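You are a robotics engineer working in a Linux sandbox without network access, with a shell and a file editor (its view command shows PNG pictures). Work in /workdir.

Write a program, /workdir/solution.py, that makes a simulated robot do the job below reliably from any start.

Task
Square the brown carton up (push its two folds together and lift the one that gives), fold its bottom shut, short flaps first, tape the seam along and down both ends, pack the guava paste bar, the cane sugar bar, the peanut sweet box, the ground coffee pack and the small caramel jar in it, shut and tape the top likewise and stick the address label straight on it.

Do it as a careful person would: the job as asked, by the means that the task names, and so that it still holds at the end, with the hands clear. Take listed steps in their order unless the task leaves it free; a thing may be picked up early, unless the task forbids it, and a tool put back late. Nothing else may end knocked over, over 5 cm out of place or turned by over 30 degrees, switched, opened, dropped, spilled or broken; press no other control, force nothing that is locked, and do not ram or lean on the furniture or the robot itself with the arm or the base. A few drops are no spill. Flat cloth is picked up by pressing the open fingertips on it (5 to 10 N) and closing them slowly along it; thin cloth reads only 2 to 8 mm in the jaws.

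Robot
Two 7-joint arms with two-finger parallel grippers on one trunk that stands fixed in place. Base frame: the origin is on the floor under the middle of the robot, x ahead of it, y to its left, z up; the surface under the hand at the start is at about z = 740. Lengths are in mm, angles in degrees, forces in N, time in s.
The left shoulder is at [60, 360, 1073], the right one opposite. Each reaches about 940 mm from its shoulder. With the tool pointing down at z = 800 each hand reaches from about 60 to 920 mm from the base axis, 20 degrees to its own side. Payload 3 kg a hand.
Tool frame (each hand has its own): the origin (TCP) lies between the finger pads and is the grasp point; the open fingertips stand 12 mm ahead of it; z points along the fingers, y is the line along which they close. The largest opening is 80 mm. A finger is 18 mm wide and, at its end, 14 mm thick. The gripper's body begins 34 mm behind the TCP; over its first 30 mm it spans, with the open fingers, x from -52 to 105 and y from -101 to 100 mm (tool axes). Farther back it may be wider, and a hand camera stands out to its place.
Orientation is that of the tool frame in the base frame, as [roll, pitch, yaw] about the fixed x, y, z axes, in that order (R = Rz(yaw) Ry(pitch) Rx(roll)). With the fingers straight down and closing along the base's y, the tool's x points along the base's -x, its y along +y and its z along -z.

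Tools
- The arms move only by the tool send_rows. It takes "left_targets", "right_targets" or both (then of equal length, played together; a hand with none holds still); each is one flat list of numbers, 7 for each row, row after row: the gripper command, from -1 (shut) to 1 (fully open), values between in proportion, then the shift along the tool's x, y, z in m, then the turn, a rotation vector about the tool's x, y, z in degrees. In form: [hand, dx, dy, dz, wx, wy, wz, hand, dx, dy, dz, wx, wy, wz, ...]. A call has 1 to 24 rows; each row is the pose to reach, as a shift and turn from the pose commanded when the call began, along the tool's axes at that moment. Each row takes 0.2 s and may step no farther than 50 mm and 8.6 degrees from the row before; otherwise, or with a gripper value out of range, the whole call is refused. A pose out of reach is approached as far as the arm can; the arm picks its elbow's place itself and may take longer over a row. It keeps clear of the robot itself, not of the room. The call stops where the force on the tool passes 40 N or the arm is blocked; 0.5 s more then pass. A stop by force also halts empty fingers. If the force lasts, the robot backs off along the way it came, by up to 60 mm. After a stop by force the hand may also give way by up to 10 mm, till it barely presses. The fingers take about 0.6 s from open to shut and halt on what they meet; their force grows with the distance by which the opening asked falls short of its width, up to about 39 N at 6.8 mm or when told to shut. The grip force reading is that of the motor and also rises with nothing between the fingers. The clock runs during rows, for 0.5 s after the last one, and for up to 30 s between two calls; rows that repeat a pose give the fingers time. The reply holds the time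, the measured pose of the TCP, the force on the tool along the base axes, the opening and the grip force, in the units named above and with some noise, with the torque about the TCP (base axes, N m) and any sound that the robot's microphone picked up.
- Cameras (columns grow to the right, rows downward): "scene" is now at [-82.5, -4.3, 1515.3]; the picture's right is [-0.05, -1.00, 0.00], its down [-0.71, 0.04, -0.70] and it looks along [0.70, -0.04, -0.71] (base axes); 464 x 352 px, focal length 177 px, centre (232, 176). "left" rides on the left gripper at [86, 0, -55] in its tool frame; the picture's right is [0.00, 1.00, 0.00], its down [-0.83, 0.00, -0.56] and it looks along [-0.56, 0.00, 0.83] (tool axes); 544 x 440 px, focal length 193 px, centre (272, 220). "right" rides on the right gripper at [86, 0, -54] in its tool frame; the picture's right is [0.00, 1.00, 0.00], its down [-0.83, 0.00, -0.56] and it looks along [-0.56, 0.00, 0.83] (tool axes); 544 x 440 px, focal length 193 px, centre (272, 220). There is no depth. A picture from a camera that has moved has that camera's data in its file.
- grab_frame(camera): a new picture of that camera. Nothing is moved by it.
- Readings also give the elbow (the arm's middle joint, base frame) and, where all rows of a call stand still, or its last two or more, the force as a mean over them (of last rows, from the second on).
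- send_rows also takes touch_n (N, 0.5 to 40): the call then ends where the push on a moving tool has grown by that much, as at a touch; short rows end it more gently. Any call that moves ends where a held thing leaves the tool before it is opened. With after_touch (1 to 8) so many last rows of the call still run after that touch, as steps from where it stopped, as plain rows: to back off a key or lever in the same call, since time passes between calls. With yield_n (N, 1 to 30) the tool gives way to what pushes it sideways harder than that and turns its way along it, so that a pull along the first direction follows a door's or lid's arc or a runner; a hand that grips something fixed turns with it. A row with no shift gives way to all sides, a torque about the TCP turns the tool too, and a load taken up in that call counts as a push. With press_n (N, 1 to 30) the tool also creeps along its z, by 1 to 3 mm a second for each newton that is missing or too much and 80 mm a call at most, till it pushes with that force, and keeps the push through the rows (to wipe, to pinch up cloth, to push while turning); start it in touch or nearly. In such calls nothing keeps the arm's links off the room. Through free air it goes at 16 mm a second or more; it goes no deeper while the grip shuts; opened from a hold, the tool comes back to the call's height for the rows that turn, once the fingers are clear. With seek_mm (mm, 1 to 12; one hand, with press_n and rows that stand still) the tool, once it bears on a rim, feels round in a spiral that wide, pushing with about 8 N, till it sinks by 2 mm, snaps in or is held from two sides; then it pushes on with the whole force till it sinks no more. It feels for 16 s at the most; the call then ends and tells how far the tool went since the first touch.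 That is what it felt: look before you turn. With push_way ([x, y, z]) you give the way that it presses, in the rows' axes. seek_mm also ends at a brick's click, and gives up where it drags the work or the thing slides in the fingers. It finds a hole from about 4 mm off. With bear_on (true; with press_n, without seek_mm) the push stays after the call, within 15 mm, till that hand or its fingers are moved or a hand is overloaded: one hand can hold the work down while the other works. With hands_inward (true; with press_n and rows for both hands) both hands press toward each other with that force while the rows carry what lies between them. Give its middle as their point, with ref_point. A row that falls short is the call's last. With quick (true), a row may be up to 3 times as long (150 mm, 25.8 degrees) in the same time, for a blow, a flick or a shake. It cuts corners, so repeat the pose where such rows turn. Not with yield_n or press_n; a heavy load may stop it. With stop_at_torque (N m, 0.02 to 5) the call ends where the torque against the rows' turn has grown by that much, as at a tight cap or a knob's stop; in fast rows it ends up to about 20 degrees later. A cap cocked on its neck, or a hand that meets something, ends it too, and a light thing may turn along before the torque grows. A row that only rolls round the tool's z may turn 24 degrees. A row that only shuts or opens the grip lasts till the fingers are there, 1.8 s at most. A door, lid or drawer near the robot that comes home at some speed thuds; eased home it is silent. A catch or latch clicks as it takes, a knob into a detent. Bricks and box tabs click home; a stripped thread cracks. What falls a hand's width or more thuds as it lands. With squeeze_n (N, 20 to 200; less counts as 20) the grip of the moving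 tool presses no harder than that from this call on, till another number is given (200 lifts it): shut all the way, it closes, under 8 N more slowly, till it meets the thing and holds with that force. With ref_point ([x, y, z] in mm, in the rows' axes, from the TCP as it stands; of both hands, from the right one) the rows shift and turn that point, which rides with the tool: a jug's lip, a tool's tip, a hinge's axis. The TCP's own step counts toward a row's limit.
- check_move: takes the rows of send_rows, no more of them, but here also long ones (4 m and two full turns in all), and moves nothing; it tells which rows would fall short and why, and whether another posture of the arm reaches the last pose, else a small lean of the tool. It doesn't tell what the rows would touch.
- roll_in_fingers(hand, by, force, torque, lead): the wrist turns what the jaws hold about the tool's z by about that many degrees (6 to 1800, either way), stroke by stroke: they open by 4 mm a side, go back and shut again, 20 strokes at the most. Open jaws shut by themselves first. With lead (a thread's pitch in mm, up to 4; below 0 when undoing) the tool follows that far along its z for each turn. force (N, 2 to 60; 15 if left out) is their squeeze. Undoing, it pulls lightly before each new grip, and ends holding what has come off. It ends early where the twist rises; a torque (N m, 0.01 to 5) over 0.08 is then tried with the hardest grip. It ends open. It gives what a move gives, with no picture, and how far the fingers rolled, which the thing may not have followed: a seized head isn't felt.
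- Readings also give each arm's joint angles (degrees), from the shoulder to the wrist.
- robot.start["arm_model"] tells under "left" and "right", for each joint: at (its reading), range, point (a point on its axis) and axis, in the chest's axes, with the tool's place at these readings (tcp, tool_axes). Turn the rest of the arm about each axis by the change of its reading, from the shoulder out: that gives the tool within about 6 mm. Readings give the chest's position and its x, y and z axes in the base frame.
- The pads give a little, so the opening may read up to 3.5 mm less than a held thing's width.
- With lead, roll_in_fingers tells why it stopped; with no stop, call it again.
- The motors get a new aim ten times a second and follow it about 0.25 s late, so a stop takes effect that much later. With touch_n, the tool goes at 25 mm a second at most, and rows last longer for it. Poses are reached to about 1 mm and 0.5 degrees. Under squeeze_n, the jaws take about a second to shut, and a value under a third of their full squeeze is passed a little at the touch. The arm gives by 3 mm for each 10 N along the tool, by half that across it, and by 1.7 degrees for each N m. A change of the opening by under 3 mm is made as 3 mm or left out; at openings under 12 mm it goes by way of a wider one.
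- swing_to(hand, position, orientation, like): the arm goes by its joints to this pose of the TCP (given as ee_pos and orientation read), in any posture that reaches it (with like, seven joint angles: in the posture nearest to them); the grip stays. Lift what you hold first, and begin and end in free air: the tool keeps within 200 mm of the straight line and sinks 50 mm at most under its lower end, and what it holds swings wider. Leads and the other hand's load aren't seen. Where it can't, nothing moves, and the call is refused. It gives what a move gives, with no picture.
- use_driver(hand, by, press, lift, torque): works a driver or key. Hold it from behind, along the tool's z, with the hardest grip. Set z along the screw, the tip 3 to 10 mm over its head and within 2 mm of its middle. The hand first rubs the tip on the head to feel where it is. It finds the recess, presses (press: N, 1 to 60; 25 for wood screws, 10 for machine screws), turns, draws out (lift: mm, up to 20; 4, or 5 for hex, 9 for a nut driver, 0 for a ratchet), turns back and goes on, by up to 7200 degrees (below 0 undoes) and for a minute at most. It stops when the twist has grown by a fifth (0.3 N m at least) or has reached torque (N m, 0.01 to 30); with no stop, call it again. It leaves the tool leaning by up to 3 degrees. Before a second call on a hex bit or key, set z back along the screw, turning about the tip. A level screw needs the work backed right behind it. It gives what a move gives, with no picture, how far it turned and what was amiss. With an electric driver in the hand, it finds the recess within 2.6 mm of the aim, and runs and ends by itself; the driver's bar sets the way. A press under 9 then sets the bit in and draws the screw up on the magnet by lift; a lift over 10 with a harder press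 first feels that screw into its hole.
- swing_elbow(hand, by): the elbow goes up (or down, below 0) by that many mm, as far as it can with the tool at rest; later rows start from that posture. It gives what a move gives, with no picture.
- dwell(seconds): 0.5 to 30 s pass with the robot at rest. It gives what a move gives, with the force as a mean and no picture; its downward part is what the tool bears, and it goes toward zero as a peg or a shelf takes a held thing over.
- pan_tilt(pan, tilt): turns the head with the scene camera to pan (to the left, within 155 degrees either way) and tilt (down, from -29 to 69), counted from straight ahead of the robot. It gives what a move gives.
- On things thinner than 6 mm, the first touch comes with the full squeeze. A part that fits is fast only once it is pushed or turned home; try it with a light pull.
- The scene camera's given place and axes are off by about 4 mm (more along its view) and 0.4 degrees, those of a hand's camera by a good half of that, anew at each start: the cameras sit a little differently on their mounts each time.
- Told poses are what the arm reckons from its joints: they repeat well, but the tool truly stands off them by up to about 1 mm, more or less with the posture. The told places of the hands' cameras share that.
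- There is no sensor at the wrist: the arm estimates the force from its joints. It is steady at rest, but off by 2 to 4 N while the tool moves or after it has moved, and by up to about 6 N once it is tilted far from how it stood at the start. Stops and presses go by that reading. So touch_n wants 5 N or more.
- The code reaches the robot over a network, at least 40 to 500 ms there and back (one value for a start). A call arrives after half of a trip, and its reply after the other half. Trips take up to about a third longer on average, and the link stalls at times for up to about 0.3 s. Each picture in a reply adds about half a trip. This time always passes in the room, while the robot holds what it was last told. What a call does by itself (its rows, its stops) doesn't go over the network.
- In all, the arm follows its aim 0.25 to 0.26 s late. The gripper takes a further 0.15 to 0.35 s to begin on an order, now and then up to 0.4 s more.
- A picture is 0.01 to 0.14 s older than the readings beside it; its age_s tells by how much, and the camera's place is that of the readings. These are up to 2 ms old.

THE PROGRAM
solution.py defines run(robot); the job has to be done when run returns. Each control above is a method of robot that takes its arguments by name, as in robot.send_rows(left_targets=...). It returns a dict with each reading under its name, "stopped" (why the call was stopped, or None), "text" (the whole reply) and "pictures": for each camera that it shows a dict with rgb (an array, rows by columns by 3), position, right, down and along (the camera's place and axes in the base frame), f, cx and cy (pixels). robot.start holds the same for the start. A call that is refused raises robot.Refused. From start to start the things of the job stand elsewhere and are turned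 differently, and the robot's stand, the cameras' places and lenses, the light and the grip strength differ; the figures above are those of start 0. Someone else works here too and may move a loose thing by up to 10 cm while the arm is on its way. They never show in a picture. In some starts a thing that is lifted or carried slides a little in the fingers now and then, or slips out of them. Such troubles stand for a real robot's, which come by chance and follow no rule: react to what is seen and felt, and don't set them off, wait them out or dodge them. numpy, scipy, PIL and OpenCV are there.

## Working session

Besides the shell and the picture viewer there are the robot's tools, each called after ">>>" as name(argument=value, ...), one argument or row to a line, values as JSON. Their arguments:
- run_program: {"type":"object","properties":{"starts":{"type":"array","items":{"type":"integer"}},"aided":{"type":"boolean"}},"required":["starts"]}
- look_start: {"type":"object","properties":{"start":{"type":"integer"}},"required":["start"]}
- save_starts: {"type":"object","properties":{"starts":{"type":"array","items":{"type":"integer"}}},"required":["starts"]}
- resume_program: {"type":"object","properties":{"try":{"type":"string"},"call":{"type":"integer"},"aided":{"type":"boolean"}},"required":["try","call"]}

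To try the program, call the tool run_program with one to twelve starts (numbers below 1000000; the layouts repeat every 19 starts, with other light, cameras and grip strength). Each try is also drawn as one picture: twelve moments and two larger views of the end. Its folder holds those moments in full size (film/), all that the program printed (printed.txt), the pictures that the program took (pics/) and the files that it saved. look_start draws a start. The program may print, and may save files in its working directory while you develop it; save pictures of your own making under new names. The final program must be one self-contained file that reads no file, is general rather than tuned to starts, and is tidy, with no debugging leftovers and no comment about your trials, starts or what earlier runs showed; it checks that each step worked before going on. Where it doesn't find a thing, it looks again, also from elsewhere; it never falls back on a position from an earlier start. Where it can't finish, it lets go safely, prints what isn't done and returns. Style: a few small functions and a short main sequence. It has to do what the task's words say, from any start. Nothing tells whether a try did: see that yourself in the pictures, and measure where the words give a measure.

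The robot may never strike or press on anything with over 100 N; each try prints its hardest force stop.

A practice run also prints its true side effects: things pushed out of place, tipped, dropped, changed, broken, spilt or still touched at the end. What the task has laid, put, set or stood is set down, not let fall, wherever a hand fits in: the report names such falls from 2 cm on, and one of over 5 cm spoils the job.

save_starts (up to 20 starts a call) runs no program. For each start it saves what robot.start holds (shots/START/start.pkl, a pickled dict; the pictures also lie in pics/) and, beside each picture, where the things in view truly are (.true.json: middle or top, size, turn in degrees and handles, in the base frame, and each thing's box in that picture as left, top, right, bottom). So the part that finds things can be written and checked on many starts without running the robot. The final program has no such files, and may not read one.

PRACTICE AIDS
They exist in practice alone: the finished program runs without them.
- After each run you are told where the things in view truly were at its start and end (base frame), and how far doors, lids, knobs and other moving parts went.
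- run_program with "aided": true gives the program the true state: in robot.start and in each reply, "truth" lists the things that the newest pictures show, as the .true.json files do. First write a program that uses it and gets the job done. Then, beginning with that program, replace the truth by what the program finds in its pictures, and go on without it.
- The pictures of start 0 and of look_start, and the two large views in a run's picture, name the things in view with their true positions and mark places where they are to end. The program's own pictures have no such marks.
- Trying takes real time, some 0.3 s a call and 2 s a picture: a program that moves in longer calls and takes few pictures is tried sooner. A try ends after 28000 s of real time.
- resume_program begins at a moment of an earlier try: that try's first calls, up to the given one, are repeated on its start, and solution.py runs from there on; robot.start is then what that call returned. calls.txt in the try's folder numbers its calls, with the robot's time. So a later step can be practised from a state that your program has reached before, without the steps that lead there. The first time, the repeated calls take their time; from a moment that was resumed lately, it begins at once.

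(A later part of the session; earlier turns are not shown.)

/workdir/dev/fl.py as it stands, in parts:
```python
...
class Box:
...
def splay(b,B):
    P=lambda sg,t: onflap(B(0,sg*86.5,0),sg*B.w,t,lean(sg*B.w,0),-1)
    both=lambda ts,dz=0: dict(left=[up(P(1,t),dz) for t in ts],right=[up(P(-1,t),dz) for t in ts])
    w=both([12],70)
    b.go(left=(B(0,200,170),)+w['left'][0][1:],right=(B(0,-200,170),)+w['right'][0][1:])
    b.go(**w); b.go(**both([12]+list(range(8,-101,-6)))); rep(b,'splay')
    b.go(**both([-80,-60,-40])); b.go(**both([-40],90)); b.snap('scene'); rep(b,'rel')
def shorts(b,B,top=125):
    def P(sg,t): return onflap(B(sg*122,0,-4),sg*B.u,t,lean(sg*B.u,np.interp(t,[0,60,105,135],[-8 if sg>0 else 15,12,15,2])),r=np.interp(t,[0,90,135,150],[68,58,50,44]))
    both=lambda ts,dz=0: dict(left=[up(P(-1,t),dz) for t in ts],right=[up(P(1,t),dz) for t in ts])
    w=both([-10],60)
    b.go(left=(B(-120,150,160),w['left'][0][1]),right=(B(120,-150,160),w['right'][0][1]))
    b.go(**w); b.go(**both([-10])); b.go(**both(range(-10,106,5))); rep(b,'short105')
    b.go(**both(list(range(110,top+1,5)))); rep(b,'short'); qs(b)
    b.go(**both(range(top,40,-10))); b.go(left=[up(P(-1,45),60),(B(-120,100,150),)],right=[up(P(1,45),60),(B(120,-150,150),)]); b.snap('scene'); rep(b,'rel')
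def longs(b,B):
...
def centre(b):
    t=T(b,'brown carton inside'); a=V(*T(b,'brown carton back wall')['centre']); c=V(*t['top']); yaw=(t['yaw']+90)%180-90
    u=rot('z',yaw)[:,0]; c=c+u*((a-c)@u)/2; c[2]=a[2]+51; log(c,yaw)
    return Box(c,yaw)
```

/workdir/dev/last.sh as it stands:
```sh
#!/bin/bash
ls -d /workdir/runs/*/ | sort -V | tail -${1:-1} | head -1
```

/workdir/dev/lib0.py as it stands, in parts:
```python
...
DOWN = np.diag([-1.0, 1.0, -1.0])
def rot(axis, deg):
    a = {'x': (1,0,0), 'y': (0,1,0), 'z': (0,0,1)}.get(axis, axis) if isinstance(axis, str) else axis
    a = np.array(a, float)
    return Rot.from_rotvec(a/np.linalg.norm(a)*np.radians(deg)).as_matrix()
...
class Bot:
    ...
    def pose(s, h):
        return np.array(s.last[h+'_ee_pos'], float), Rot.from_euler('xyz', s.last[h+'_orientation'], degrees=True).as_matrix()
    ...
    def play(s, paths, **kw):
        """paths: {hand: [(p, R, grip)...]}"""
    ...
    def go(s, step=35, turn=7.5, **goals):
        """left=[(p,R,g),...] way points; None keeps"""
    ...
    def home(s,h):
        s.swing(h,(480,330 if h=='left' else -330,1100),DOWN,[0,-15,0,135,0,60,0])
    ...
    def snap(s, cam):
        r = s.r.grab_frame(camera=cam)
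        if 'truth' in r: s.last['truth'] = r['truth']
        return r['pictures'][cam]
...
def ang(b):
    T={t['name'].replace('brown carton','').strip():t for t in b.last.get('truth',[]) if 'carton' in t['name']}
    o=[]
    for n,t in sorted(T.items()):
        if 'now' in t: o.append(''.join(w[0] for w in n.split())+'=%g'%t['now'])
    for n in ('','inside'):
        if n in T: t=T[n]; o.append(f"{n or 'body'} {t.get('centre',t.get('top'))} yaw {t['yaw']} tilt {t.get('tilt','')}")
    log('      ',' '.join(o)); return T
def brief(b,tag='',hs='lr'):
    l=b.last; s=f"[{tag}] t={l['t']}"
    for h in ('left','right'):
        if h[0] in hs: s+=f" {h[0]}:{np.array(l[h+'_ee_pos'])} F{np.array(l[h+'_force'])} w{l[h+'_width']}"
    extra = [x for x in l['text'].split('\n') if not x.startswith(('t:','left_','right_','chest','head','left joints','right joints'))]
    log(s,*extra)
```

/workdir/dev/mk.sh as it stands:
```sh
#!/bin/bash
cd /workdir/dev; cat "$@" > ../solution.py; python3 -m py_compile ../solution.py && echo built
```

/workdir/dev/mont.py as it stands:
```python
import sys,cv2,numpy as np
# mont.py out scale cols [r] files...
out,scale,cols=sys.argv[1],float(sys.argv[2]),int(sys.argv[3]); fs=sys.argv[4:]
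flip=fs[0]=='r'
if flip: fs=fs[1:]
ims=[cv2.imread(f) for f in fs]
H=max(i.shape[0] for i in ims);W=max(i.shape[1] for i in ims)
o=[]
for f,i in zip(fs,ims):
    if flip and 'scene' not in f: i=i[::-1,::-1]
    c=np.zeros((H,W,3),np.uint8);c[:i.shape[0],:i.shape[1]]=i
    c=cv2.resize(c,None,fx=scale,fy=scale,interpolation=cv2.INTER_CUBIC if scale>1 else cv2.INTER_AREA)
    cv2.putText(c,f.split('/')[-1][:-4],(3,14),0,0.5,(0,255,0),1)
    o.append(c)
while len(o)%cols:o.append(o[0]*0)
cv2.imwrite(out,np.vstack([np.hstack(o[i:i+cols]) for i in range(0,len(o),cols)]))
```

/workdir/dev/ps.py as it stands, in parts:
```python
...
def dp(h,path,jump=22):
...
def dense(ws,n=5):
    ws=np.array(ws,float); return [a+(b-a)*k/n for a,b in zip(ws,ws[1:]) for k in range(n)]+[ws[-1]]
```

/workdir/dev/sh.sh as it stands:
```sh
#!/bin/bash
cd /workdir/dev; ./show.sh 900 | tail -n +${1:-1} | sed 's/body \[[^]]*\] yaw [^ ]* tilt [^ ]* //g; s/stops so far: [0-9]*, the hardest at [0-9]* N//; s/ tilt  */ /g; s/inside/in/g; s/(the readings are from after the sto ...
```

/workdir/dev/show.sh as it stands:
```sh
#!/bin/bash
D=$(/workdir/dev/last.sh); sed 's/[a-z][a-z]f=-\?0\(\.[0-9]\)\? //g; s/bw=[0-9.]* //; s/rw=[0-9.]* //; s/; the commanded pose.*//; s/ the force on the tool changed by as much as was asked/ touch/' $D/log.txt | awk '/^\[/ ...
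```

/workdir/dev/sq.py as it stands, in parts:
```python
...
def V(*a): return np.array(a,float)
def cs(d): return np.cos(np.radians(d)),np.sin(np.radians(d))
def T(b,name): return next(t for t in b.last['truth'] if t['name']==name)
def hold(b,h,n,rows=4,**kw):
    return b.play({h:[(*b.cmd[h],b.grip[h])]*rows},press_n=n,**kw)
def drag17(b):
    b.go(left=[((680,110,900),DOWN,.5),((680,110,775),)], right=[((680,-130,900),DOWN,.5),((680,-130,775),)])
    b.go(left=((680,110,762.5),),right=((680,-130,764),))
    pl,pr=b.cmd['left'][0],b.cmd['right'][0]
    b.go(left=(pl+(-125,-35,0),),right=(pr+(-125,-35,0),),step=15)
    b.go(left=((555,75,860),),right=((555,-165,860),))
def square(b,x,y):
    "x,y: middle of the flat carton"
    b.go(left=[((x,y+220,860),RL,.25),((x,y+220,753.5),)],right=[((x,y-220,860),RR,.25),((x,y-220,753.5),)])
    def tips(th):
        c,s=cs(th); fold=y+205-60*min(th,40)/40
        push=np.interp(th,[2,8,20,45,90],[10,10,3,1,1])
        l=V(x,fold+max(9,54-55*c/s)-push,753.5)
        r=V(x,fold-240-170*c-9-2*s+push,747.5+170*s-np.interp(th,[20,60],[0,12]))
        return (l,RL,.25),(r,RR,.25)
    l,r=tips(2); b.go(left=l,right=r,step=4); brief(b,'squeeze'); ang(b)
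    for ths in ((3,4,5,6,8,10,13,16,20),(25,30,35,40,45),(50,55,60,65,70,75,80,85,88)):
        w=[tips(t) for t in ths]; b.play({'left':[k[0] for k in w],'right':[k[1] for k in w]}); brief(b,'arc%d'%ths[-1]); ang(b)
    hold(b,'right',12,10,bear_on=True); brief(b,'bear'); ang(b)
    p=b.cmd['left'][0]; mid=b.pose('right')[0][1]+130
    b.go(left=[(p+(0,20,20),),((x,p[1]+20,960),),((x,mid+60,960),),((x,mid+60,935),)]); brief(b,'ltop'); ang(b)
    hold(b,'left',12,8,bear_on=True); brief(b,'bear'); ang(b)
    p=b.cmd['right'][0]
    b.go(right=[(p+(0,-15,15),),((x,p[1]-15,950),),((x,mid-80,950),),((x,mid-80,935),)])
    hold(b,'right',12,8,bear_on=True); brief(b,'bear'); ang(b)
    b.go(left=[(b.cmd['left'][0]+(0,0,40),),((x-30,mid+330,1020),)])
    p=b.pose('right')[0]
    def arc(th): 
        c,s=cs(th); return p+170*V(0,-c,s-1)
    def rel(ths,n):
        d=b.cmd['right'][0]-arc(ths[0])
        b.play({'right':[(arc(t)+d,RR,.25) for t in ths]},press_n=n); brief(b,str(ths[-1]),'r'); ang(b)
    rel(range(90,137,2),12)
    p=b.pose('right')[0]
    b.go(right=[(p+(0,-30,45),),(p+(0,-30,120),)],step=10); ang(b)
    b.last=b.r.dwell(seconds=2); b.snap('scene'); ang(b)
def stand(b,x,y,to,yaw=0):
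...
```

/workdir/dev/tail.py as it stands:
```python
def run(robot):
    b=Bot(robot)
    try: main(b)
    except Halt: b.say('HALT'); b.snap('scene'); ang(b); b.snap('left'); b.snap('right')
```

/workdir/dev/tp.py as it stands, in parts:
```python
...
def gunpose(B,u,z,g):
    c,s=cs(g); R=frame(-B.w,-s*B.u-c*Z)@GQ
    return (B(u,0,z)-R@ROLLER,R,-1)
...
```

>>> resume_program(
  try="runs/048_start17",
  call=127,
  aided=true,
)

```text
start 17: the program ran to its end; ended at 273 s after 19 calls; force stops 0; side effects: yard tape gun is still touched; picture: runs/049_start17/film.png
truly, at the start (base frame, mm): guava paste bar middle [888.0, 256.0, 756.0], turned 135.0 degrees; brown carton inside top [665.0, 75.0, 828.0], turned -90.0 degrees; cane sugar bar middle [648.0, 271.0, 754.0], turned -12.0 degrees; peanut sweet box middle [821.0, 438.0, 757.0], turned -116.0 degrees; ground coffee pack middle [712.0, 410.0, 759.0], turned -14.0 degrees; small caramel jar middle [658.0, 490.0, 770.0], turned -168.0 degrees; address label middle [695.0, -485.0, 815.0], turned -90.0 degrees; brown carton back wall middle [710.0, -95.0, 752.0], turned to 178.0 degrees (shut 90.0, open 0.0); brown carton back bottom flap middle [616.0, -95.0, 752.0], turned to 0.0 degrees (shut 90.0, open 0.0); brown carton back top flap middle [804.0, -95.0, 752.0], turned to 0.0 degrees (shut 90.0, open 0.0); brown carton left bottom flap middle [620.0, 110.0, 749.0], turned to 0.0 degrees (shut 90.0, open 0.0); red tape gun middle [724.0, -316.0, 769.0], turned 2.0 degrees; brown carton front bottom flap middle [616.0, 75.0, 742.0], turned to 0.0 degrees (shut 90.0, open 0.0); brown carton left wall middle [710.0, 110.0, 749.0], turned to 2.0 degrees (shut 90.0,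 open 0.0); brown carton front top flap middle [804.0, 75.0, 742.0], turned to 0.0 degrees (shut 90.0, open 0.0)
truly, at the end (base frame, mm): brown carton middle [651.0, 58.0, 876.0], turned 164.0 degrees; guava paste bar middle [888.0, 256.0, 756.0], turned 135.0 degrees; brown carton inside top [627.0, -25.0, 921.0], turned 164.0 degrees; cane sugar bar middle [648.0, 271.0, 754.0], turned -12.0 degrees; peanut sweet box middle [821.0, 438.0, 757.0], turned -116.0 degrees; ground coffee pack middle [712.0, 410.0, 759.0], turned -14.0 degrees; small caramel jar middle [658.0, 490.0, 770.0], turned -168.0 degrees; address label middle [695.0, -485.0, 815.0], turned -90.0 degrees; red tape gun middle [719.0, -53.0, 1189.0], turned 64.0 degrees; brown carton front bottom flap middle [639.0, 17.0, 927.0], turned to 90.2 degrees (shut 90.0, open 0.0); brown carton left bottom flap middle [700.0, -44.0, 923.0], turned to 90.0 degrees (shut 90.0, open 0.0); brown carton right bottom flap middle [548.0, -5.0, 923.0], turned to 90.0 degrees (shut 90.0, open 0.0); brown carton back bottom flap middle [609.0, -65.0, 927.0], turned to 90.2 degrees (shut 90.0, open 0.0); brown carton right wall middle [507.0, 9.0, 876.0], turned to 87.8 degrees (shut 90.0, open 0.0); brown carton front top flap middle [651.0, 57.0, 783.0], turned to 1.3 degrees (shut 90.0, open 0.0); brown carton back wall middle [598.0, -107.0, 876.0], turned to 92.2 degrees (shut 90.0, open 0.0)
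truly, parts that move: brown carton back wall turns from 90 (shut) to 0 (open) degrees: 178 at the start, 92.2 to 178 on the way, 92.2 at the end; brown carton back bottom flap turns from 90 (shut) to 0 (open) degrees: 0 at the start, 0 to 90.3 on the way, 90.2 at the end; brown carton back top flap turns from 90 (shut) to 0 (open) degrees: 0 at the start, 0 to 0 on the way, 0 at the end; brown carton left bottom flap turns from 90 (shut) to 0 (open) degrees: 0 at the start, 0 to 90 on the way, 90 at the end; brown carton front bottom flap turns from 90 (shut) to 0 (open) degrees: 0 at the start, 0 to 90.3 on the way, 90.2 at the end; brown carton left wall turns from 90 (shut) to 0 (open) degrees: 2 at the start, 2 to 87.8 on the way, 87.7 at the end; brown carton front top flap turns from 90 (shut) to 0 (open) degrees: 0 at the start, 0 to 1.3 on the way, 1.3 at the end; brown carton right bottom flap turns from 90 (shut) to 0 (open) degrees: 90 at the start, 90 to 90 on the way, 90 at the end
```

```bash
cd /workdir/dev; ./sh.sh 1 130; R=$(./last.sh); python3 mont.py /tmp/m.png 0.8 4 $R/pics/*left.png;  tail -2 $R/calls.txt
```

```text
[top 11] 244.0 roller [10.6 -0.2 13. ] F [2.1 0.2 2.6] T [ 0.1 -0. 0.3] L [ 0.8 -0.5 -0.6] 21.9 ['heard: rip'] | bbf=90.3 fbf=90.2
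[top 12] 245.8 roller [-9.7 0.1 13.3] F [ 0.7 -0.2 1.2] T [-0.3 -0.1 0.2] L [ 0.9 -0.3 -0.6] 21.9 ['heard: rip'] | bbf=90.3 fbf=90
[top 12.7] 247.5 roller [-29.9 -0.1 13.3] F [0.2 0.6 2.1] T [-0.1 -0.2 0.1] L [ 0.9 -0.4 -0.5] 21.9 ['heard: rip'] | bbf=90.3 fbf=
[top 13.4] 249.3 roller [-49.3 -0.2 13.3] F [-1. 0. -4.1] T [ 0.1 -0. 0.2] L [ 1.1 -0.4 -0.9] 21.9 [] | bbf=90.2 fbf=90.2 ftf=1.3 
[top 14.2] 251.0 roller [-69.2 -0.1 14.5] F [ 0.4 -0.1 -5. ] T [ 0.1 -0.3 0.1] L [ 1.2 -0.6 -0.6] 21.9 [] | bbf=90.2 fbf=90.2 ftf=
[lift] 252.6 roller [-69. 0.2 24.6] F [-1. -1.1 -4.9] T [ 0.2 -0.3 -0. ] L [ 1.1 -0.5 -0.9] 21.9 [] | bbf=90.2 fbf=90.2 ftf=1.3 lb
[lift] 254.5 roller [-69. -0.1 50.3] F [ 0.4 -0.1 -3.8] T [-0. -0.1 0.1] L [ 1.2 -0.5 -1.1] 21.9 [] | bbf=90.2 fbf=90.2 ftf=1.3 lb
[lift] 256.4 roller [-68.5 -0.4 80. ] F [-0.1 -0.8 -3.9] T [ 0. -0.1 -0. ] L [ 1.1 -0.5 -1.2] 21.9 [] | bbf=90.2 fbf=90.2 ftf=1.3 
[lift] 258.7 roller [-69.3 0. 120.1] F [ 1. 0.3 -3.3] T [-0.1 -0.1 -0. ] L [ 1. -0.6 -1.1] 21.9 ['heard: snap'] | bbf=90.2 fbf=90.
[away] 261.5 roller [ 50.4 0.2 120.3] F [-0.3 -0.2 -4.4] T [ 0. -0.2 0. ] L [ 1.5 -0.6 -1.2] 21.9 [] | bbf=90.2 fbf=90.2 ftf=1.3 l
[dwell] 272.6 roller [ 50.3 0.1 120. ] F [-0. 0.1 -4.7] T [ 0.1 -0.1 0.1] L [ 1.8 -0.8 -1.2] 21.9 [] | bbf=90.2 fbf=90.2 ftf=1.3 l
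145 261.7 s grab_frame
146 272.6 s dwell
```

View /tmp/m.png

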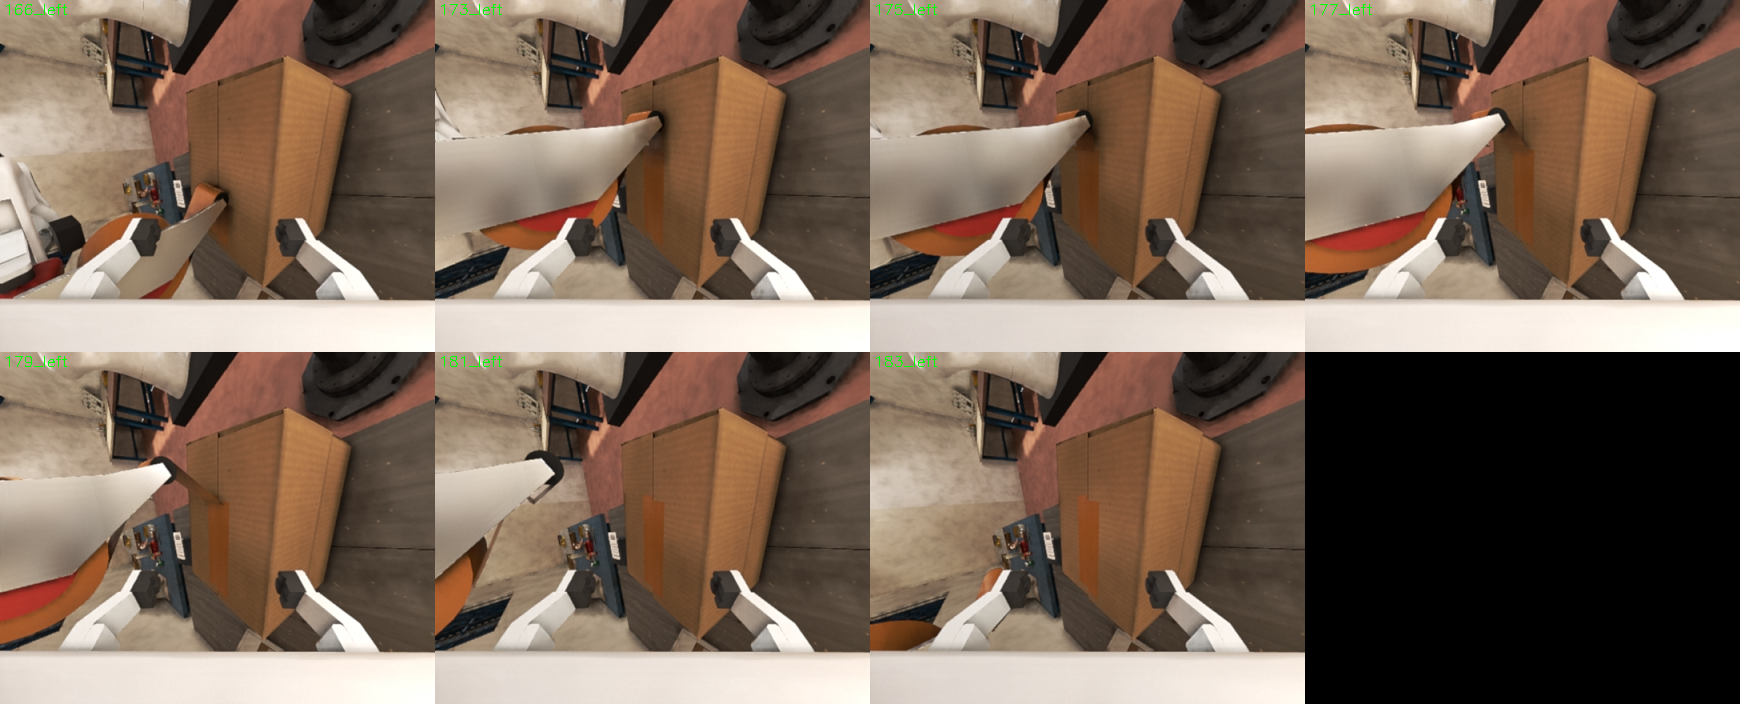

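```bash
cd /workdir/dev
cat > /tmp/p1.py <<'E'
import sys; sys.path.insert(0,'/workdir/dev')
from ps import *
import ps
from multiprocessing import Pool
ws=[(135,-50,62),(135,0,50),(110,14,10),(0,14,-5),(-110,14,-25),(-135,0,-60),(-135,-50,-72)]
def f(a):
    flip,yaw,x,y=a
    ps.GQ=rot('y',-18)@DOWN if not flip else rot('y',-26)@DOWN@rot('z',180); ps.ROLLER=ps.GQ.T@V(186,-31,0)
    o=[]
    for z in (927,841):
        B=Box((x,y,z),yaw)
        r=dp('right',[gunpose(B,*w)[:2] for w in dense(ws,4)],jump=25)
        o.append(r if isinstance(r,str) else round(r[0]))
    return a,o
jobs=[(fl,yaw,630,y) for fl in (0,1) for yaw in (-25,-35,-45,-55,-65,-80,-95) for y in (-30,40)]
with Pool(2) as P:
    for r in P.imap(f,jobs): print(r,flush=True)
E
time python3 /tmp/p1.py
```

```text
((0, -25, 630, -30), ['none at 0', 'none at 0'])
((0, -25, 630, 40), ['none at 0', 'none at 0'])
((0, -35, 630, -30), ['none at 0', 'none at 0'])
((0, -35, 630, 40), ['none at 0', 'none at 0'])
((0, -45, 630, -30), ['break at 14', 'break at 14'])
((0, -45, 630, 40), ['break at 15', 'break at 14'])
((0, -55, 630, -30), ['break at 13', 'break at 13'])
((0, -55, 630, 40), ['break at 13', 'break at 13'])
((0, -65, 630, -30), [12, 6])
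((0, -65, 630, 40), ['break at 12', 'break at 11'])
((0, -80, 630, -30), ['break at 16', 'break at 9'])
((0, -80, 630, 40), ['break at 7', 'none at 5'])
((0, -95, 630, -30), ['none at 0', 'none at 2'])
((0, -95, 630, 40), ['none at 0', 'none at 1'])
((1, -25, 630, -30), ['none at 0', 'none at 0'])
((1, -25, 630, 40), ['none at 0', 'none at 0'])
((1, -35, 630, -30), [25, 'none at 0'])
((1, -35, 630, 40), [26, 'none at 0'])
((1, -45, 630, -30), [35, 20])
((1, -45, 630, 40), [34, 5])
((1, -55, 630, -30), [26, 6])
((1, -55, 630, 40), [22, 'break at 14'])
((1, -65, 630, -30), [18, 'break at 13'])
((1, -65, 630, 40), [9, 7])
((1, -80, 630, -30), [30, 'break at 12'])
((1, -80, 630, 40), ['break at 14', 'break at 15'])
((1, -95, 630, -30), ['none at 20', 'none at 5'])
((1, -95, 630, 40), ['none at 0', 'none at 1'])
real	0m28.820s
user	0m54.849s
sys	0m0.142s
```

```bash
cd /workdir/dev
cat > e7.py <<'E'
def main(b):
    drag17(b)
    square(b,586,-45)
    c=T(b,'brown carton back wall')['centre']
    stand(b,c[0],c[1],(625,-20),-46)
    b.home('right'); b.home('left'); b.snap('scene')
    splay(b,centre(b)); shorts(b,centre(b)); longs(b,centre(b)); centre(b)
E
./mk.sh lib0.py sq.py fl.py tp.py e7.py tail.py
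```

```text
built
```

>>> run_program(
  starts=[17],
  aided=true,
)

```text
start 17: the program ran to its end; ended at 20 s after 11 calls; force stops 1, the hardest at 40 N; side effects: sweets carton right is still touched; sweets carton left is still touched; picture: runs/050_start17/film.png
truly, at the start (base frame, mm): guava paste bar middle [888.0, 256.0, 756.0], turned 135.0 degrees; brown carton inside top [665.0, 75.0, 828.0], turned -90.0 degrees; cane sugar bar middle [648.0, 271.0, 754.0], turned -12.0 degrees; peanut sweet box middle [821.0, 438.0, 757.0], turned -116.0 degrees; ground coffee pack middle [712.0, 410.0, 759.0], turned -14.0 degrees; small caramel jar middle [658.0, 490.0, 770.0], turned -168.0 degrees; address label middle [695.0, -485.0, 815.0], turned -90.0 degrees; brown carton back wall middle [710.0, -95.0, 752.0], turned to 178.0 degrees (shut 90.0, open 0.0); brown carton back bottom flap middle [616.0, -95.0, 752.0], turned to 0.0 degrees (shut 90.0, open 0.0); brown carton back top flap middle [804.0, -95.0, 752.0], turned to 0.0 degrees (shut 90.0, open 0.0); brown carton left bottom flap middle [620.0, 110.0, 749.0], turned to 0.0 degrees (shut 90.0, open 0.0); red tape gun middle [724.0, -316.0, 769.0], turned 2.0 degrees; brown carton front bottom flap middle [616.0, 75.0, 742.0], turned to 0.0 degrees (shut 90.0, open 0.0); brown carton left wall middle [710.0, 110.0, 749.0], turned to 2.0 degrees (shut 90.0, open 0.0); brown carton front top flap middle [804.0, 75.0, 742.0], turned to 0.0 degrees (shut 90.0, open 0.0)
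truly, at the end (base frame, mm): brown carton middle [588.0, 2.0, 763.0], turned -90.0 degrees; brown carton inside top [543.0, 17.0, 848.0], turned -90.0 degrees; cane sugar bar middle [648.0, 271.0, 754.0], turned -12.0 degrees; peanut sweet box middle [821.0, 438.0, 757.0], turned -116.0 degrees; ground coffee pack middle [712.0, 410.0, 759.0], turned -14.0 degrees; small caramel jar middle [658.0, 490.0, 770.0], turned -168.0 degrees; address label middle [695.0, -485.0, 815.0], turned -90.0 degrees; brown carton left wall middle [588.0, 39.0, 767.0], turned to 4.5 degrees (shut 90.0, open 0.0); brown carton right wall middle [588.0, -198.0, 805.0], turned to 4.5 degrees (shut 90.0, open 0.0); brown carton left bottom flap middle [498.0, 39.0, 767.0], turned to 0.0 degrees (shut 90.0, open 0.0); brown carton left top flap middle [678.0, 39.0, 767.0], turned to 0.0 degrees (shut 90.0, open 0.0); brown carton right bottom flap middle [498.0, -198.0, 805.0], turned to 0.1 degrees (shut 90.0, open 0.0); brown carton back wall middle [588.0, -162.0, 809.0], turned to 175.5 degrees (shut 90.0, open 0.0); brown carton right top flap middle [678.0, -198.0, 805.0], turned to -0.0 degrees (shut 90.0, open 0.0); brown carton front bottom flap middle [494.0, 2.0, 763.0], turned to 0.1 degrees (shut 90.0, open 0.0); brown carton front top flap middle [682.0, 3.0, 763.0], turned to 0.0 degrees (shut 90.0, open 0.0)
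truly, parts that move: brown carton back wall turns from 90 (shut) to 0 (open) degrees: 178 at the start, 175.5 to 178 on the way, 175.5 at the end; brown carton back bottom flap turns from 90 (shut) to 0 (open) degrees: 0 at the start, 0 to 0 on the way, 0 at the end; brown carton back top flap turns from 90 (shut) to 0 (open) degrees: 0 at the start, 0 to 0 on the way, 0 at the end; brown carton left bottom flap turns from 90 (shut) to 0 (open) degrees: 0 at the start, 0 to 0 on the way, 0 at the end; brown carton front bottom flap turns from 90 (shut) to 0 (open) degrees: 0 at the start, 0 to 0.1 on the way, 0.1 at the end; brown carton left wall turns from 90 (shut) to 0 (open) degrees: 2 at the start, 2 to 4.5 on the way, 4.5 at the end; brown carton front top flap turns from 90 (shut) to 0 (open) degrees: 0 at the start, 0 to 0 on the way, 0 at the end; brown carton left top flap turns from 90 (shut) to 0 (open) degrees: 0 at the start, 0 to 0 on the way, 0 at the end
```

```bash
cd /workdir/dev; ./sh.sh 12 200; R=$(./last.sh); tail -2 $R/calls.txt
```

```text
10 19.0 s grab_frame
11 19.4 s grab_frame
```

```bash
cd /workdir/dev; ./sh.sh 1 300; ./show.sh 900 | head -0; head -8 ../runs/037_start17/log.txt | cut -c1-250
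```

```text
[squeeze] t=14.2 l:[586.7 166.4 753. ] F[-1.1 22.7 3.7] w50.0 r:[ 586.5 -261.5 753. ] F[ 1.1 -19. 2.2] w50.0 | lw=2 in [543.0, 37.0, 828.0] yaw -90.0 
[arc20] t=16.8 l:[586.3 142.7 753.4] F[-0.8 16.4 2.8] w50.0 r:[ 586.1 -281.5 805.5] F[ -0.2 -10.2 0.9] w50.0 | lw=2.7 in [542.0, 25.0, 843.0] yaw -90.0 
!! ['stopped in row 4 (right hand): the force on the tool passed its limit at 40 N 
[HALT] t=18.3 stop=stopped in row 4 (right hand): the force on the tool passed its limit at 40 N 
 l [587.1, 130.4, 753.1] [179.9, -0.8, 90.3] F [1.2, 4.6, 1.3] T [0.02, -0.01, -0.07] w 50.0 0.1 q [6, 38, 16, 118, -24, 27, -50] err [0. 0. 0.]
 r [586.9, -290.1, 834.8] [180.0, -0.4, -90.0] F [-0.1, -0.6, -2.0] T [-0.01, -0.03, 0.21] w 50.0 0.1 q [-9, 21, 16, 131, -12, 29, -73] err [0. 0. 0.]
 ['', 'stopped in row 4 (right hand): the force on the tool passed its limit at 40 N | lw=4.5 in [543.0, 17.0, 848.0] yaw -90.0 
[squeeze] t=14.2 l:[587.8 166.6 753.7] F[-2.3 25.2  4.3] w50.2 r:[ 587.2 -261.3  753.1] F[  1.5 -19.5   3.3] w50.0
       bbf=0 btf=0 bw=178 fbf=0.1 ftf=0 lbf=0 ltf=0 lw=2 inside [543.0, 37.0, 828.0] yaw -90.0 tilt 
[arc20] t=16.8 l:[586.8 140.3 753.6] F[ 1.6 10.8  1.4] w50.2 r:[ 587.2 -279.6  804.5] F[-0.6 -6.3  0.3] w50.0
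       bbf=0 btf=0 bw=161.2 fbf=0.1 ftf=0 lbf=0 ltf=0 lw=18.8 inside [542.0, 11.0, 829.0] yaw -90.0 tilt 
[arc45] t=18.6 l:[587.3 112.9 753.1] F[ 0.9 15.1  1.1] w50.2 r:[ 587.5 -274.1  861.9] F[ 0.  -9.5  7.4] w50.0
       bbf=0 btf=0 bw=137.6 fbf=0.1 ftf=0 lbf=0 ltf=0 lw=42.5 inside [542.0, -18.0, 828.0] yaw -90.0 tilt 
[arc88] t=21.1 l:[588.4 154.6 756.3] F[ 0.8 10.   7.9] w50.0 r:[ 587.3 -158.1  907.3] F[ 2.1 -3.9  6.5] w50.0
       bbf=0 btf=0 bw=93.4 fbf=0.1 ftf=0.1 lbf=0 ltf=0 lw=86.6 inside [542.0, -16.0, 828.0] yaw -90.0 tilt 
```

```bash
cd /workdir/dev; python3 - <<'E'
s=open('sq.py').read()
s=s.replace("push=np.interp(th,[2,8,20,45,90],[10,10,3,1,1])","push=np.interp(th,[2,8,20,45,90],[15,15,6,1,1])")
s=s.replace("for ths in ((3,4,5,6,8,10,13,16,20),","for ths in ((2,2,2,2),(2.5,3,3.5,4),(4.5,5,5.5,6),(7,8,9,10),(13,16,20),")
open('sq.py','w').write(s)
E
./mk.sh lib0.py sq.py fl.py tp.py e7.py tail.py
```

```text
built
```

>>> run_program(
  starts=[17],
  aided=true,
)

```text
start 17: the program ran to its end; ended at 17 s after 10 calls; force stops 1, the hardest at 48 N; side effects: sweets carton right is still touched; sweets carton left is still touched; picture: runs/051_start17/film.png
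truly, at the start (base frame, mm): guava paste bar middle [888.0, 256.0, 756.0], turned 135.0 degrees; brown carton inside top [665.0, 75.0, 828.0], turned -90.0 degrees; cane sugar bar middle [648.0, 271.0, 754.0], turned -12.0 degrees; peanut sweet box middle [821.0, 438.0, 757.0], turned -116.0 degrees; ground coffee pack middle [712.0, 410.0, 759.0], turned -14.0 degrees; small caramel jar middle [658.0, 490.0, 770.0], turned -168.0 degrees; address label middle [695.0, -485.0, 815.0], turned -90.0 degrees; brown carton back wall middle [710.0, -95.0, 752.0], turned to 178.0 degrees (shut 90.0, open 0.0); brown carton back bottom flap middle [616.0, -95.0, 752.0], turned to 0.0 degrees (shut 90.0, open 0.0); brown carton back top flap middle [804.0, -95.0, 752.0], turned to 0.0 degrees (shut 90.0, open 0.0); brown carton left bottom flap middle [620.0, 110.0, 749.0], turned to 0.0 degrees (shut 90.0, open 0.0); red tape gun middle [724.0, -316.0, 769.0], turned 2.0 degrees; brown carton front bottom flap middle [616.0, 75.0, 742.0], turned to 0.0 degrees (shut 90.0, open 0.0); brown carton left wall middle [710.0, 110.0, 749.0], turned to 2.0 degrees (shut 90.0, open 0.0); brown carton front top flap middle [804.0, 75.0, 742.0], turned to 0.0 degrees (shut 90.0, open 0.0)
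truly, at the end (base frame, mm): brown carton middle [585.0, 37.0, 742.0], turned -90.0 degrees; brown carton inside top [541.0, 37.0, 829.0], turned -90.0 degrees; cane sugar bar middle [648.0, 271.0, 754.0], turned -12.0 degrees; ground coffee pack middle [712.0, 410.0, 759.0], turned -14.0 degrees; small caramel jar middle [658.0, 490.0, 770.0], turned -168.0 degrees; address label middle [695.0, -485.0, 815.0], turned -90.0 degrees; brown carton left wall middle [585.0, 72.0, 749.0], turned to 2.0 degrees (shut 90.0, open 0.0); brown carton right wall middle [586.0, -168.0, 745.0], turned to 2.0 degrees (shut 90.0, open 0.0); brown carton left top flap middle [675.0, 72.0, 749.0], turned to 0.0 degrees (shut 90.0, open 0.0); brown carton back wall middle [585.0, -133.0, 752.0], turned to 178.0 degrees (shut 90.0, open 0.0); brown carton right top flap middle [675.0, -168.0, 745.0], turned to -0.0 degrees (shut 90.0, open 0.0); brown carton right bottom flap middle [496.0, -168.0, 745.0], turned to 0.1 degrees (shut 90.0, open 0.0); brown carton left bottom flap middle [496.0, 72.0, 749.0], turned to 0.0 degrees (shut 90.0, open 0.0); brown carton front top flap middle [679.0, 37.0, 742.0], turned to 0.0 degrees (shut 90.0, open 0.0); brown carton back top flap middle [679.0, -133.0, 752.0], turned to 0.0 degrees (shut 90.0, open 0.0); brown carton back bottom flap middle [492.0, -133.0, 752.0], turned to 0.0 degrees (shut 90.0, open 0.0)
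truly, parts that move: brown carton back wall turns from 90 (shut) to 0 (open) degrees: 178 at the start, 178 to 178 on the way, 178 at the end; brown carton back bottom flap turns from 90 (shut) to 0 (open) degrees: 0 at the start, 0 to 0 on the way, 0 at the end; brown carton back top flap turns from 90 (shut) to 0 (open) degrees: 0 at the start, 0 to 0 on the way, 0 at the end; brown carton left bottom flap turns from 90 (shut) to 0 (open) degrees: 0 at the start, 0 to 0 on the way, 0 at the end; brown carton front bottom flap turns from 90 (shut) to 0 (open) degrees: 0 at the start, 0 to 0.1 on the way, 0.1 at the end; brown carton left wall turns from 90 (shut) to 0 (open) degrees: 2 at the start, 2 to 2 on the way, 2 at the end; brown carton front top flap turns from 90 (shut) to 0 (open) degrees: 0 at the start, 0 to 0 on the way, 0 at the end; brown carton left top flap turns from 90 (shut) to 0 (open) degrees: 0 at the start, 0 to 0 on the way, 0 at the end
```

```bash
cd /workdir/dev; ./sh.sh 1 200; R=$(./last.sh); tail -2 $R/calls.txt
```

```text
[squeeze] t=14.4 l:[587.9 167. 753.6] F[-3. 35. 5.7] w50.2 r:[ 586.3 -260.7 753.5] F[ -1.2 -31. 4.2] w50.2 | lw=2 in [542.0, 38.0, 828.0] yaw -90.0 
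!! ['stopped in row 2 (left hand): the force on the tool passed its limit at 48 N 
[HALT] t=15.5 stop=stopped in row 2 (left hand): the force on the tool passed its limit at 48 N 
 l [589.0, 167.7, 753.8] [-179.8, -1.0, 90.0] F [2.0, 3.4, -0.1] T [-0.3, -0.07, 0.0] w 50.0 0.0 q [3, 37, 15, 121, -24, 26, -53] err [0. 0. 0.]
 r [586.4, -261.4, 753.9] [180.0, -0.5, -89.9] F [0.2, 4.1, -0.3] T [-0.1, 0.09, -0.09] w 50.0 0.0 q [-2, 34, 11, 127, -18, 21, -67] err [0. 0. 0.]
 ['', 'stopped in row 2 (left hand): the force on the tool passed its limit at 48 N | lw=2 in [541.0, 37.0, 829.0] yaw -90.0 
9 16.1 s grab_frame
10 16.5 s grab_frame
```

```bash
cd /workdir/dev; python3 - <<'E'
s=open('sq.py').read()
i=s.index("    l,r=tips(2)"); j=s.index("    hold(b,'right',12,10,bear_on=True)")
s=s[:i]+'''    l,r=tips(2); b.go(left=(l[0]+(0,14,0),),right=(r[0]+(0,-14,0),),step=4); brief(b,'squeeze'); ang(b)
    way=list(RR.T@V(0,1,0))
    hold(b,'right',27,8,push_way=way); brief(b,'press'); ang(b)
    for dz in (8,12,20,25):
        b.go(right=(b.cmd['right'][0]+(0,0,dz),),step=dz/6,press_n=27,push_way=way); brief(b,'lift'); ang(b)
    y=b.pose('left')[0][1]-214+35
    for ths in ((25,30,35,40,45),(50,55,60,65,70,75,80,85,88)):
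        w=[tips(t) for t in ths]; b.play({'left':[k[0] for k in w],'right':[k[1] for k in w]}); brief(b,'arc%d'%ths[-1]); ang(b)
'''+s[j:]
s=s.replace("    y=b.pose('left')[0][1]-214+35\n","")
s=s.replace("push=np.interp(th,[2,8,20,45,90],[15,15,6,1,1])","push=np.interp(th,[2,8,20,45,90],[15,15,3,1,1])")
s=s.replace("s.cmd","s.cmd")
open('sq.py','w').write(s)
E
grep -n "press_n' in kw" -A3 lib0.py; ./mk.sh lib0.py sq.py fl.py tp.py e7.py tail.py
```

```text
43:                if 'press_n' in kw and not s.last['stopped']:
44-                    q,Q=s.pose(h); w=Q@np.array(kw.get('push_way',(0,0,1.)))
45-                    s.cmd[h]=(q+w*max(0,-s.force(h)@w)/2.7,R)
46-                elif s.last['stopped'] or np.linalg.norm(s.pose(h)[0]-p)>15: s.sync(h)
built
```

>>> run_program(
  starts=[17],
  aided=true,
)

```text
start 17: the program crashed; ended at 25 s after 12 calls; force stops 0; side effects: sweets carton right is still touched; sweets carton left is still touched; picture: runs/052_start17/film.png
truly, at the start (base frame, mm): guava paste bar middle [888.0, 256.0, 756.0], turned 135.0 degrees; brown carton inside top [665.0, 75.0, 828.0], turned -90.0 degrees; cane sugar bar middle [648.0, 271.0, 754.0], turned -12.0 degrees; peanut sweet box middle [821.0, 438.0, 757.0], turned -116.0 degrees; ground coffee pack middle [712.0, 410.0, 759.0], turned -14.0 degrees; small caramel jar middle [658.0, 490.0, 770.0], turned -168.0 degrees; address label middle [695.0, -485.0, 815.0], turned -90.0 degrees; brown carton back wall middle [710.0, -95.0, 752.0], turned to 178.0 degrees (shut 90.0, open 0.0); brown carton back bottom flap middle [616.0, -95.0, 752.0], turned to 0.0 degrees (shut 90.0, open 0.0); brown carton back top flap middle [804.0, -95.0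, 752.0], turned to 0.0 degrees (shut 90.0, open 0.0); brown carton left bottom flap middle [620.0, 110.0, 749.0], turned to 0.0 degrees (shut 90.0, open 0.0); red tape gun middle [724.0, -316.0, 769.0], turned 2.0 degrees; brown carton front bottom flap middle [616.0, 75.0, 742.0], turned to 0.0 degrees (shut 90.0, open 0.0); brown carton left wall middle [710.0, 110.0, 749.0], turned to 2.0 degrees (shut 90.0, open 0.0); brown carton front top flap middle [804.0, 75.0, 742.0], turned to 0.0 degrees (shut 90.0, open 0.0)
truly, at the end (base frame, mm): guava paste bar middle [888.0, 256.0, 756.0], turned 135.0 degrees; brown carton inside top [541.0, 46.0, 828.0], turned -90.0 degrees; cane sugar bar middle [648.0, 271.0, 754.0], turned -12.0 degrees; peanut sweet box middle [821.0, 438.0, 757.0], turned -116.0 degrees; ground coffee pack middle [712.0, 410.0, 759.0], turned -14.0 degrees; small caramel jar middle [658.0, 490.0, 770.0], turned -168.0 degrees; address label middle [695.0, -485.0, 815.0], turned -90.0 degrees; brown carton left wall middle [586.0, 92.0, 785.0], turned to 27.5 degrees (shut 90.0, open 0.0); brown carton right wall middle [586.0, -150.0, 781.0], turned to 27.4 degrees (shut 90.0, open 0.0); brown carton left top flap middle [676.0, 92.0, 785.0], turned to 0.0 degrees (shut 90.0, open 0.0); brown carton left bottom flap middle [496.0, 92.0, 784.0], turned to 0.0 degrees (shut 90.0, open 0.0); brown carton right top flap middle [676.0, -150.0, 781.0], turned to -0.0 degrees (shut 90.0, open 0.0); brown carton back wall middle [586.0, -105.0, 824.0], turned to 152.6 degrees (shut 90.0, open 0.0); brown carton right bottom flap middle [496.0, -150.0, 781.0], turned to 0.1 degrees (shut 90.0, open 0.0); brown carton front top flap middle [680.0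, 46.0, 742.0], turned to 0.0 degrees (shut 90.0, open 0.0); brown carton back top flap middle [680.0, -104.0, 824.0], turned to 0.0 degrees (shut 90.0, open 0.0)
truly, parts that move: brown carton back wall turns from 90 (shut) to 0 (open) degrees: 178 at the start, 152.6 to 178 on the way, 152.6 at the end; brown carton back bottom flap turns from 90 (shut) to 0 (open) degrees: 0 at the start, 0 to 0 on the way, 0 at the end; brown carton back top flap turns from 90 (shut) to 0 (open) degrees: 0 at the start, 0 to 0 on the way, 0 at the end; brown carton left bottom flap turns from 90 (shut) to 0 (open) degrees: 0 at the start, 0 to 0 on the way, 0 at the end; brown carton front bottom flap turns from 90 (shut) to 0 (open) degrees: 0 at the start, 0 to 0.1 on the way, 0.1 at the end; brown carton left wall turns from 90 (shut) to 0 (open) degrees: 2 at the start, 2 to 27.5 on the way, 27.5 at the end; brown carton front top flap turns from 90 (shut) to 0 (open) degrees: 0 at the start, 0 to 0 on the way, 0 at the end; brown carton left top flap turns from 90 (shut) to 0 (open) degrees: 0 at the start, 0 to 0 on the way, 0 at the end
Traceback (most recent call last):
  File "solution.py", line 251, in run
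    try: main(b)
         ~~~~^^^
  File "solution.py", line 244, in main
    square(b,586,-45)
    ~~~~~~^^^^^^^^^^^
  File "solution.py", line 136, in square
    w=[tips(t) for t in ths]; b.play({'left':[k[0] for k in w],'right':[k[1] for k in w]}); brief(b,'arc%d'%ths[-1]); ang(b)
                              ~~~~~~^^^^^^^^^^^^^^^^^^^^^^^^^^^^^^^^^^^^^^^^^^^^^^^^^^^^^^
  File "solution.py", line 39, in play
    s.last = s.r.send_rows(**args, **kw)
             ~~~~~~~~~~~~~^^^^^^^^^^^^^^
Refused: row 1 steps farther than a row can; nothing moved
```

```bash
cd /workdir/dev; ./sh.sh 1 200; R=$(./last.sh); tail -2 $R/calls.txt
```

```text
[squeeze] t=14.1 l:[586.7 165.6 753.6] F[-0.4 5.1 0.7] w50.0 r:[ 585.8 -262.5 753.7] F[ 1.6 -1.2 -0.4] w50.0 | lw=2 in [540.0, 36.0, 829.0] yaw -90.0 
[press] t=16.4 l:[587.6 176.3 753.5] F[ 0.3 24.2 4. ] w50.0 r:[ 587.3 -251.6 753.6] F[ -1.5 -25.3 1.7] w50.2 | lw=2 in [541.0, 47.0, 828.0] yaw -90.0 
[lift] t=18.4 l:[587.7 177. 753.5] F[ 0. 26.3 4.1] w50.0 r:[ 586.9 -250. 760.7] F[ -0.1 -25.3 -0.8] w50.2 | lw=4.4 in [541.0, 48.0, 828.0] yaw -90.0 
[lift] t=20.4 l:[587.8 177.5 753.5] F[-0.2 27.5 4.2] w50.0 r:[ 586.4 -248.3 773.7] F[ 0. -27. 3.1] w50.0 | lw=9 in [541.0, 49.0, 828.0] yaw -90.0 
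[lift] t=22.3 l:[587.6 176.5 753.4] F[ 0.2 26.2 3.4] w50.0 r:[ 587.1 -244.3 794.8] F[ -0.8 -19.9 4. ] w50.2 | lw=17.8 in [541.0, 47.0, 828.0] yaw -90.0 
[lift] t=24.3 l:[587.1 176.1 753.4] F[ 0.2 25. 3. ] w50.0 r:[ 587.5 -234.7 821.2] F[ -0.6 -19.1 7.4] w50.2 | lw=27.5 in [541.0, 46.0, 828.0] yaw -90.0 
10 22.3 s send_rows
11 24.3 s send_rows
```

```bash
cd /workdir/dev; python3 - <<'E'
s=open('sq.py').read()
s=s.replace("c,s=cs(th); fold=y+205-60*min(th,40)/40","c,s=cs(th); fold=y+205+np.interp(th,[2,28,60],[0,5,-50])")
s=s.replace("((25,30,35,40,45),","((30,35,40,45),")
open('sq.py','w').write(s)
E
./mk.sh lib0.py sq.py fl.py tp.py e7.py tail.py
```

```text
built
```

>>> run_program(
  starts=[17],
  aided=true,
)

```text
start 17: the program ran to its end; ended at 162 s after 69 calls; force stops 0; side effects: none; picture: runs/053_start17/film.png
truly, at the start (base frame, mm): guava paste bar middle [888.0, 256.0, 756.0], turned 135.0 degrees; brown carton inside top [665.0, 75.0, 828.0], turned -90.0 degrees; cane sugar bar middle [648.0, 271.0, 754.0], turned -12.0 degrees; peanut sweet box middle [821.0, 438.0, 757.0], turned -116.0 degrees; ground coffee pack middle [712.0, 410.0, 759.0], turned -14.0 degrees; small caramel jar middle [658.0, 490.0, 770.0], turned -168.0 degrees; address label middle [695.0, -485.0, 815.0], turned -90.0 degrees; brown carton back wall middle [710.0, -95.0, 752.0], turned to 178.0 degrees (shut 90.0, open 0.0); brown carton back bottom flap middle [616.0, -95.0, 752.0], turned to 0.0 degrees (shut 90.0, open 0.0); brown carton back top flap middle [804.0, -95.0, 752.0], turned to 0.0 degrees (shut 90.0, open 0.0); brown carton left bottom flap middle [620.0, 110.0, 749.0], turned to 0.0 degrees (shut 90.0, open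 0.0); red tape gun middle [724.0, -316.0, 769.0], turned 2.0 degrees; brown carton front bottom flap middle [616.0, 75.0, 742.0], turned to 0.0 degrees (shut 90.0, open 0.0); brown carton left wall middle [710.0, 110.0, 749.0], turned to 2.0 degrees (shut 90.0, open 0.0); brown carton front top flap middle [804.0, 75.0, 742.0], turned to 0.0 degrees (shut 90.0, open 0.0)
truly, at the end (base frame, mm): brown carton middle [686.0, 26.0, 876.0], turned 136.0 degrees; guava paste bar middle [888.0, 256.0, 756.0], turned 135.0 degrees; brown carton inside top [626.0, -36.0, 921.0], turned 136.0 degrees; cane sugar bar middle [648.0, 271.0, 754.0], turned -12.0 degrees; peanut sweet box middle [821.0, 438.0, 757.0], turned -116.0 degrees; ground coffee pack middle [712.0, 410.0, 759.0], turned -14.0 degrees; small caramel jar middle [658.0, 490.0, 770.0], turned -168.0 degrees; address label middle [695.0, -485.0, 815.0], turned -90.0 degrees; brown carton front bottom flap middle [666.0, 6.0, 959.0], turned to 41.5 degrees (shut 90.0, open 0.0); brown carton back bottom flap middle [584.0, -71.0, 955.0], turned to 49.0 degrees (shut 90.0, open 0.0); brown carton back wall middle [561.0, -94.0, 876.0], turned to 92.2 degrees (shut 90.0, open 0.0); brown carton right bottom flap middle [566.0, 20.0, 924.0], turned to 88.8 degrees (shut 90.0, open 0.0); brown carton left bottom flap middle [681.0, -88.0, 924.0], turned to 88.6 degrees (shut 90.0, open 0.0); brown carton left wall middle [711.0, -119.0, 876.0], turned to 87.8 degrees (shut 90.0, open 0.0); brown carton right wall middle [536.0, 51.0, 876.0], turned to 87.8 degrees (shut 90.0, open 0.0); brown carton back top flap middle [562.0, -93.0, 783.0], turned to 1.2 degrees (shut 90.0, open 0.0)
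truly, parts that move: brown carton back wall turns from 90 (shut) to 0 (open) degrees: 178 at the start, 45 to 178 on the way, 92.2 at the end; brown carton back bottom flap turns from 90 (shut) to 0 (open) degrees: 0 at the start, -98.2 to 89.5 on the way, 49 at the end; brown carton back top flap turns from 90 (shut) to 0 (open) degrees: 0 at the start, 0 to 1.2 on the way, 1.2 at the end; brown carton left bottom flap turns from 90 (shut) to 0 (open) degrees: 0 at the start, 0 to 121.8 on the way, 88.6 at the end; brown carton front bottom flap turns from 90 (shut) to 0 (open) degrees: 0 at the start, -97.2 to 89.1 on the way, 41.5 at the end; brown carton left wall turns from 90 (shut) to 0 (open) degrees: 2 at the start, 2 to 135 on the way, 87.8 at the end; brown carton front top flap turns from 90 (shut) to 0 (open) degrees: 0 at the start, 0 to 1.5 on the way, 1.1 at the end; brown carton left top flap turns from 90 (shut) to 0 (open) degrees: 0 at the start, 0 to 0 on the way, 0 at the end
```

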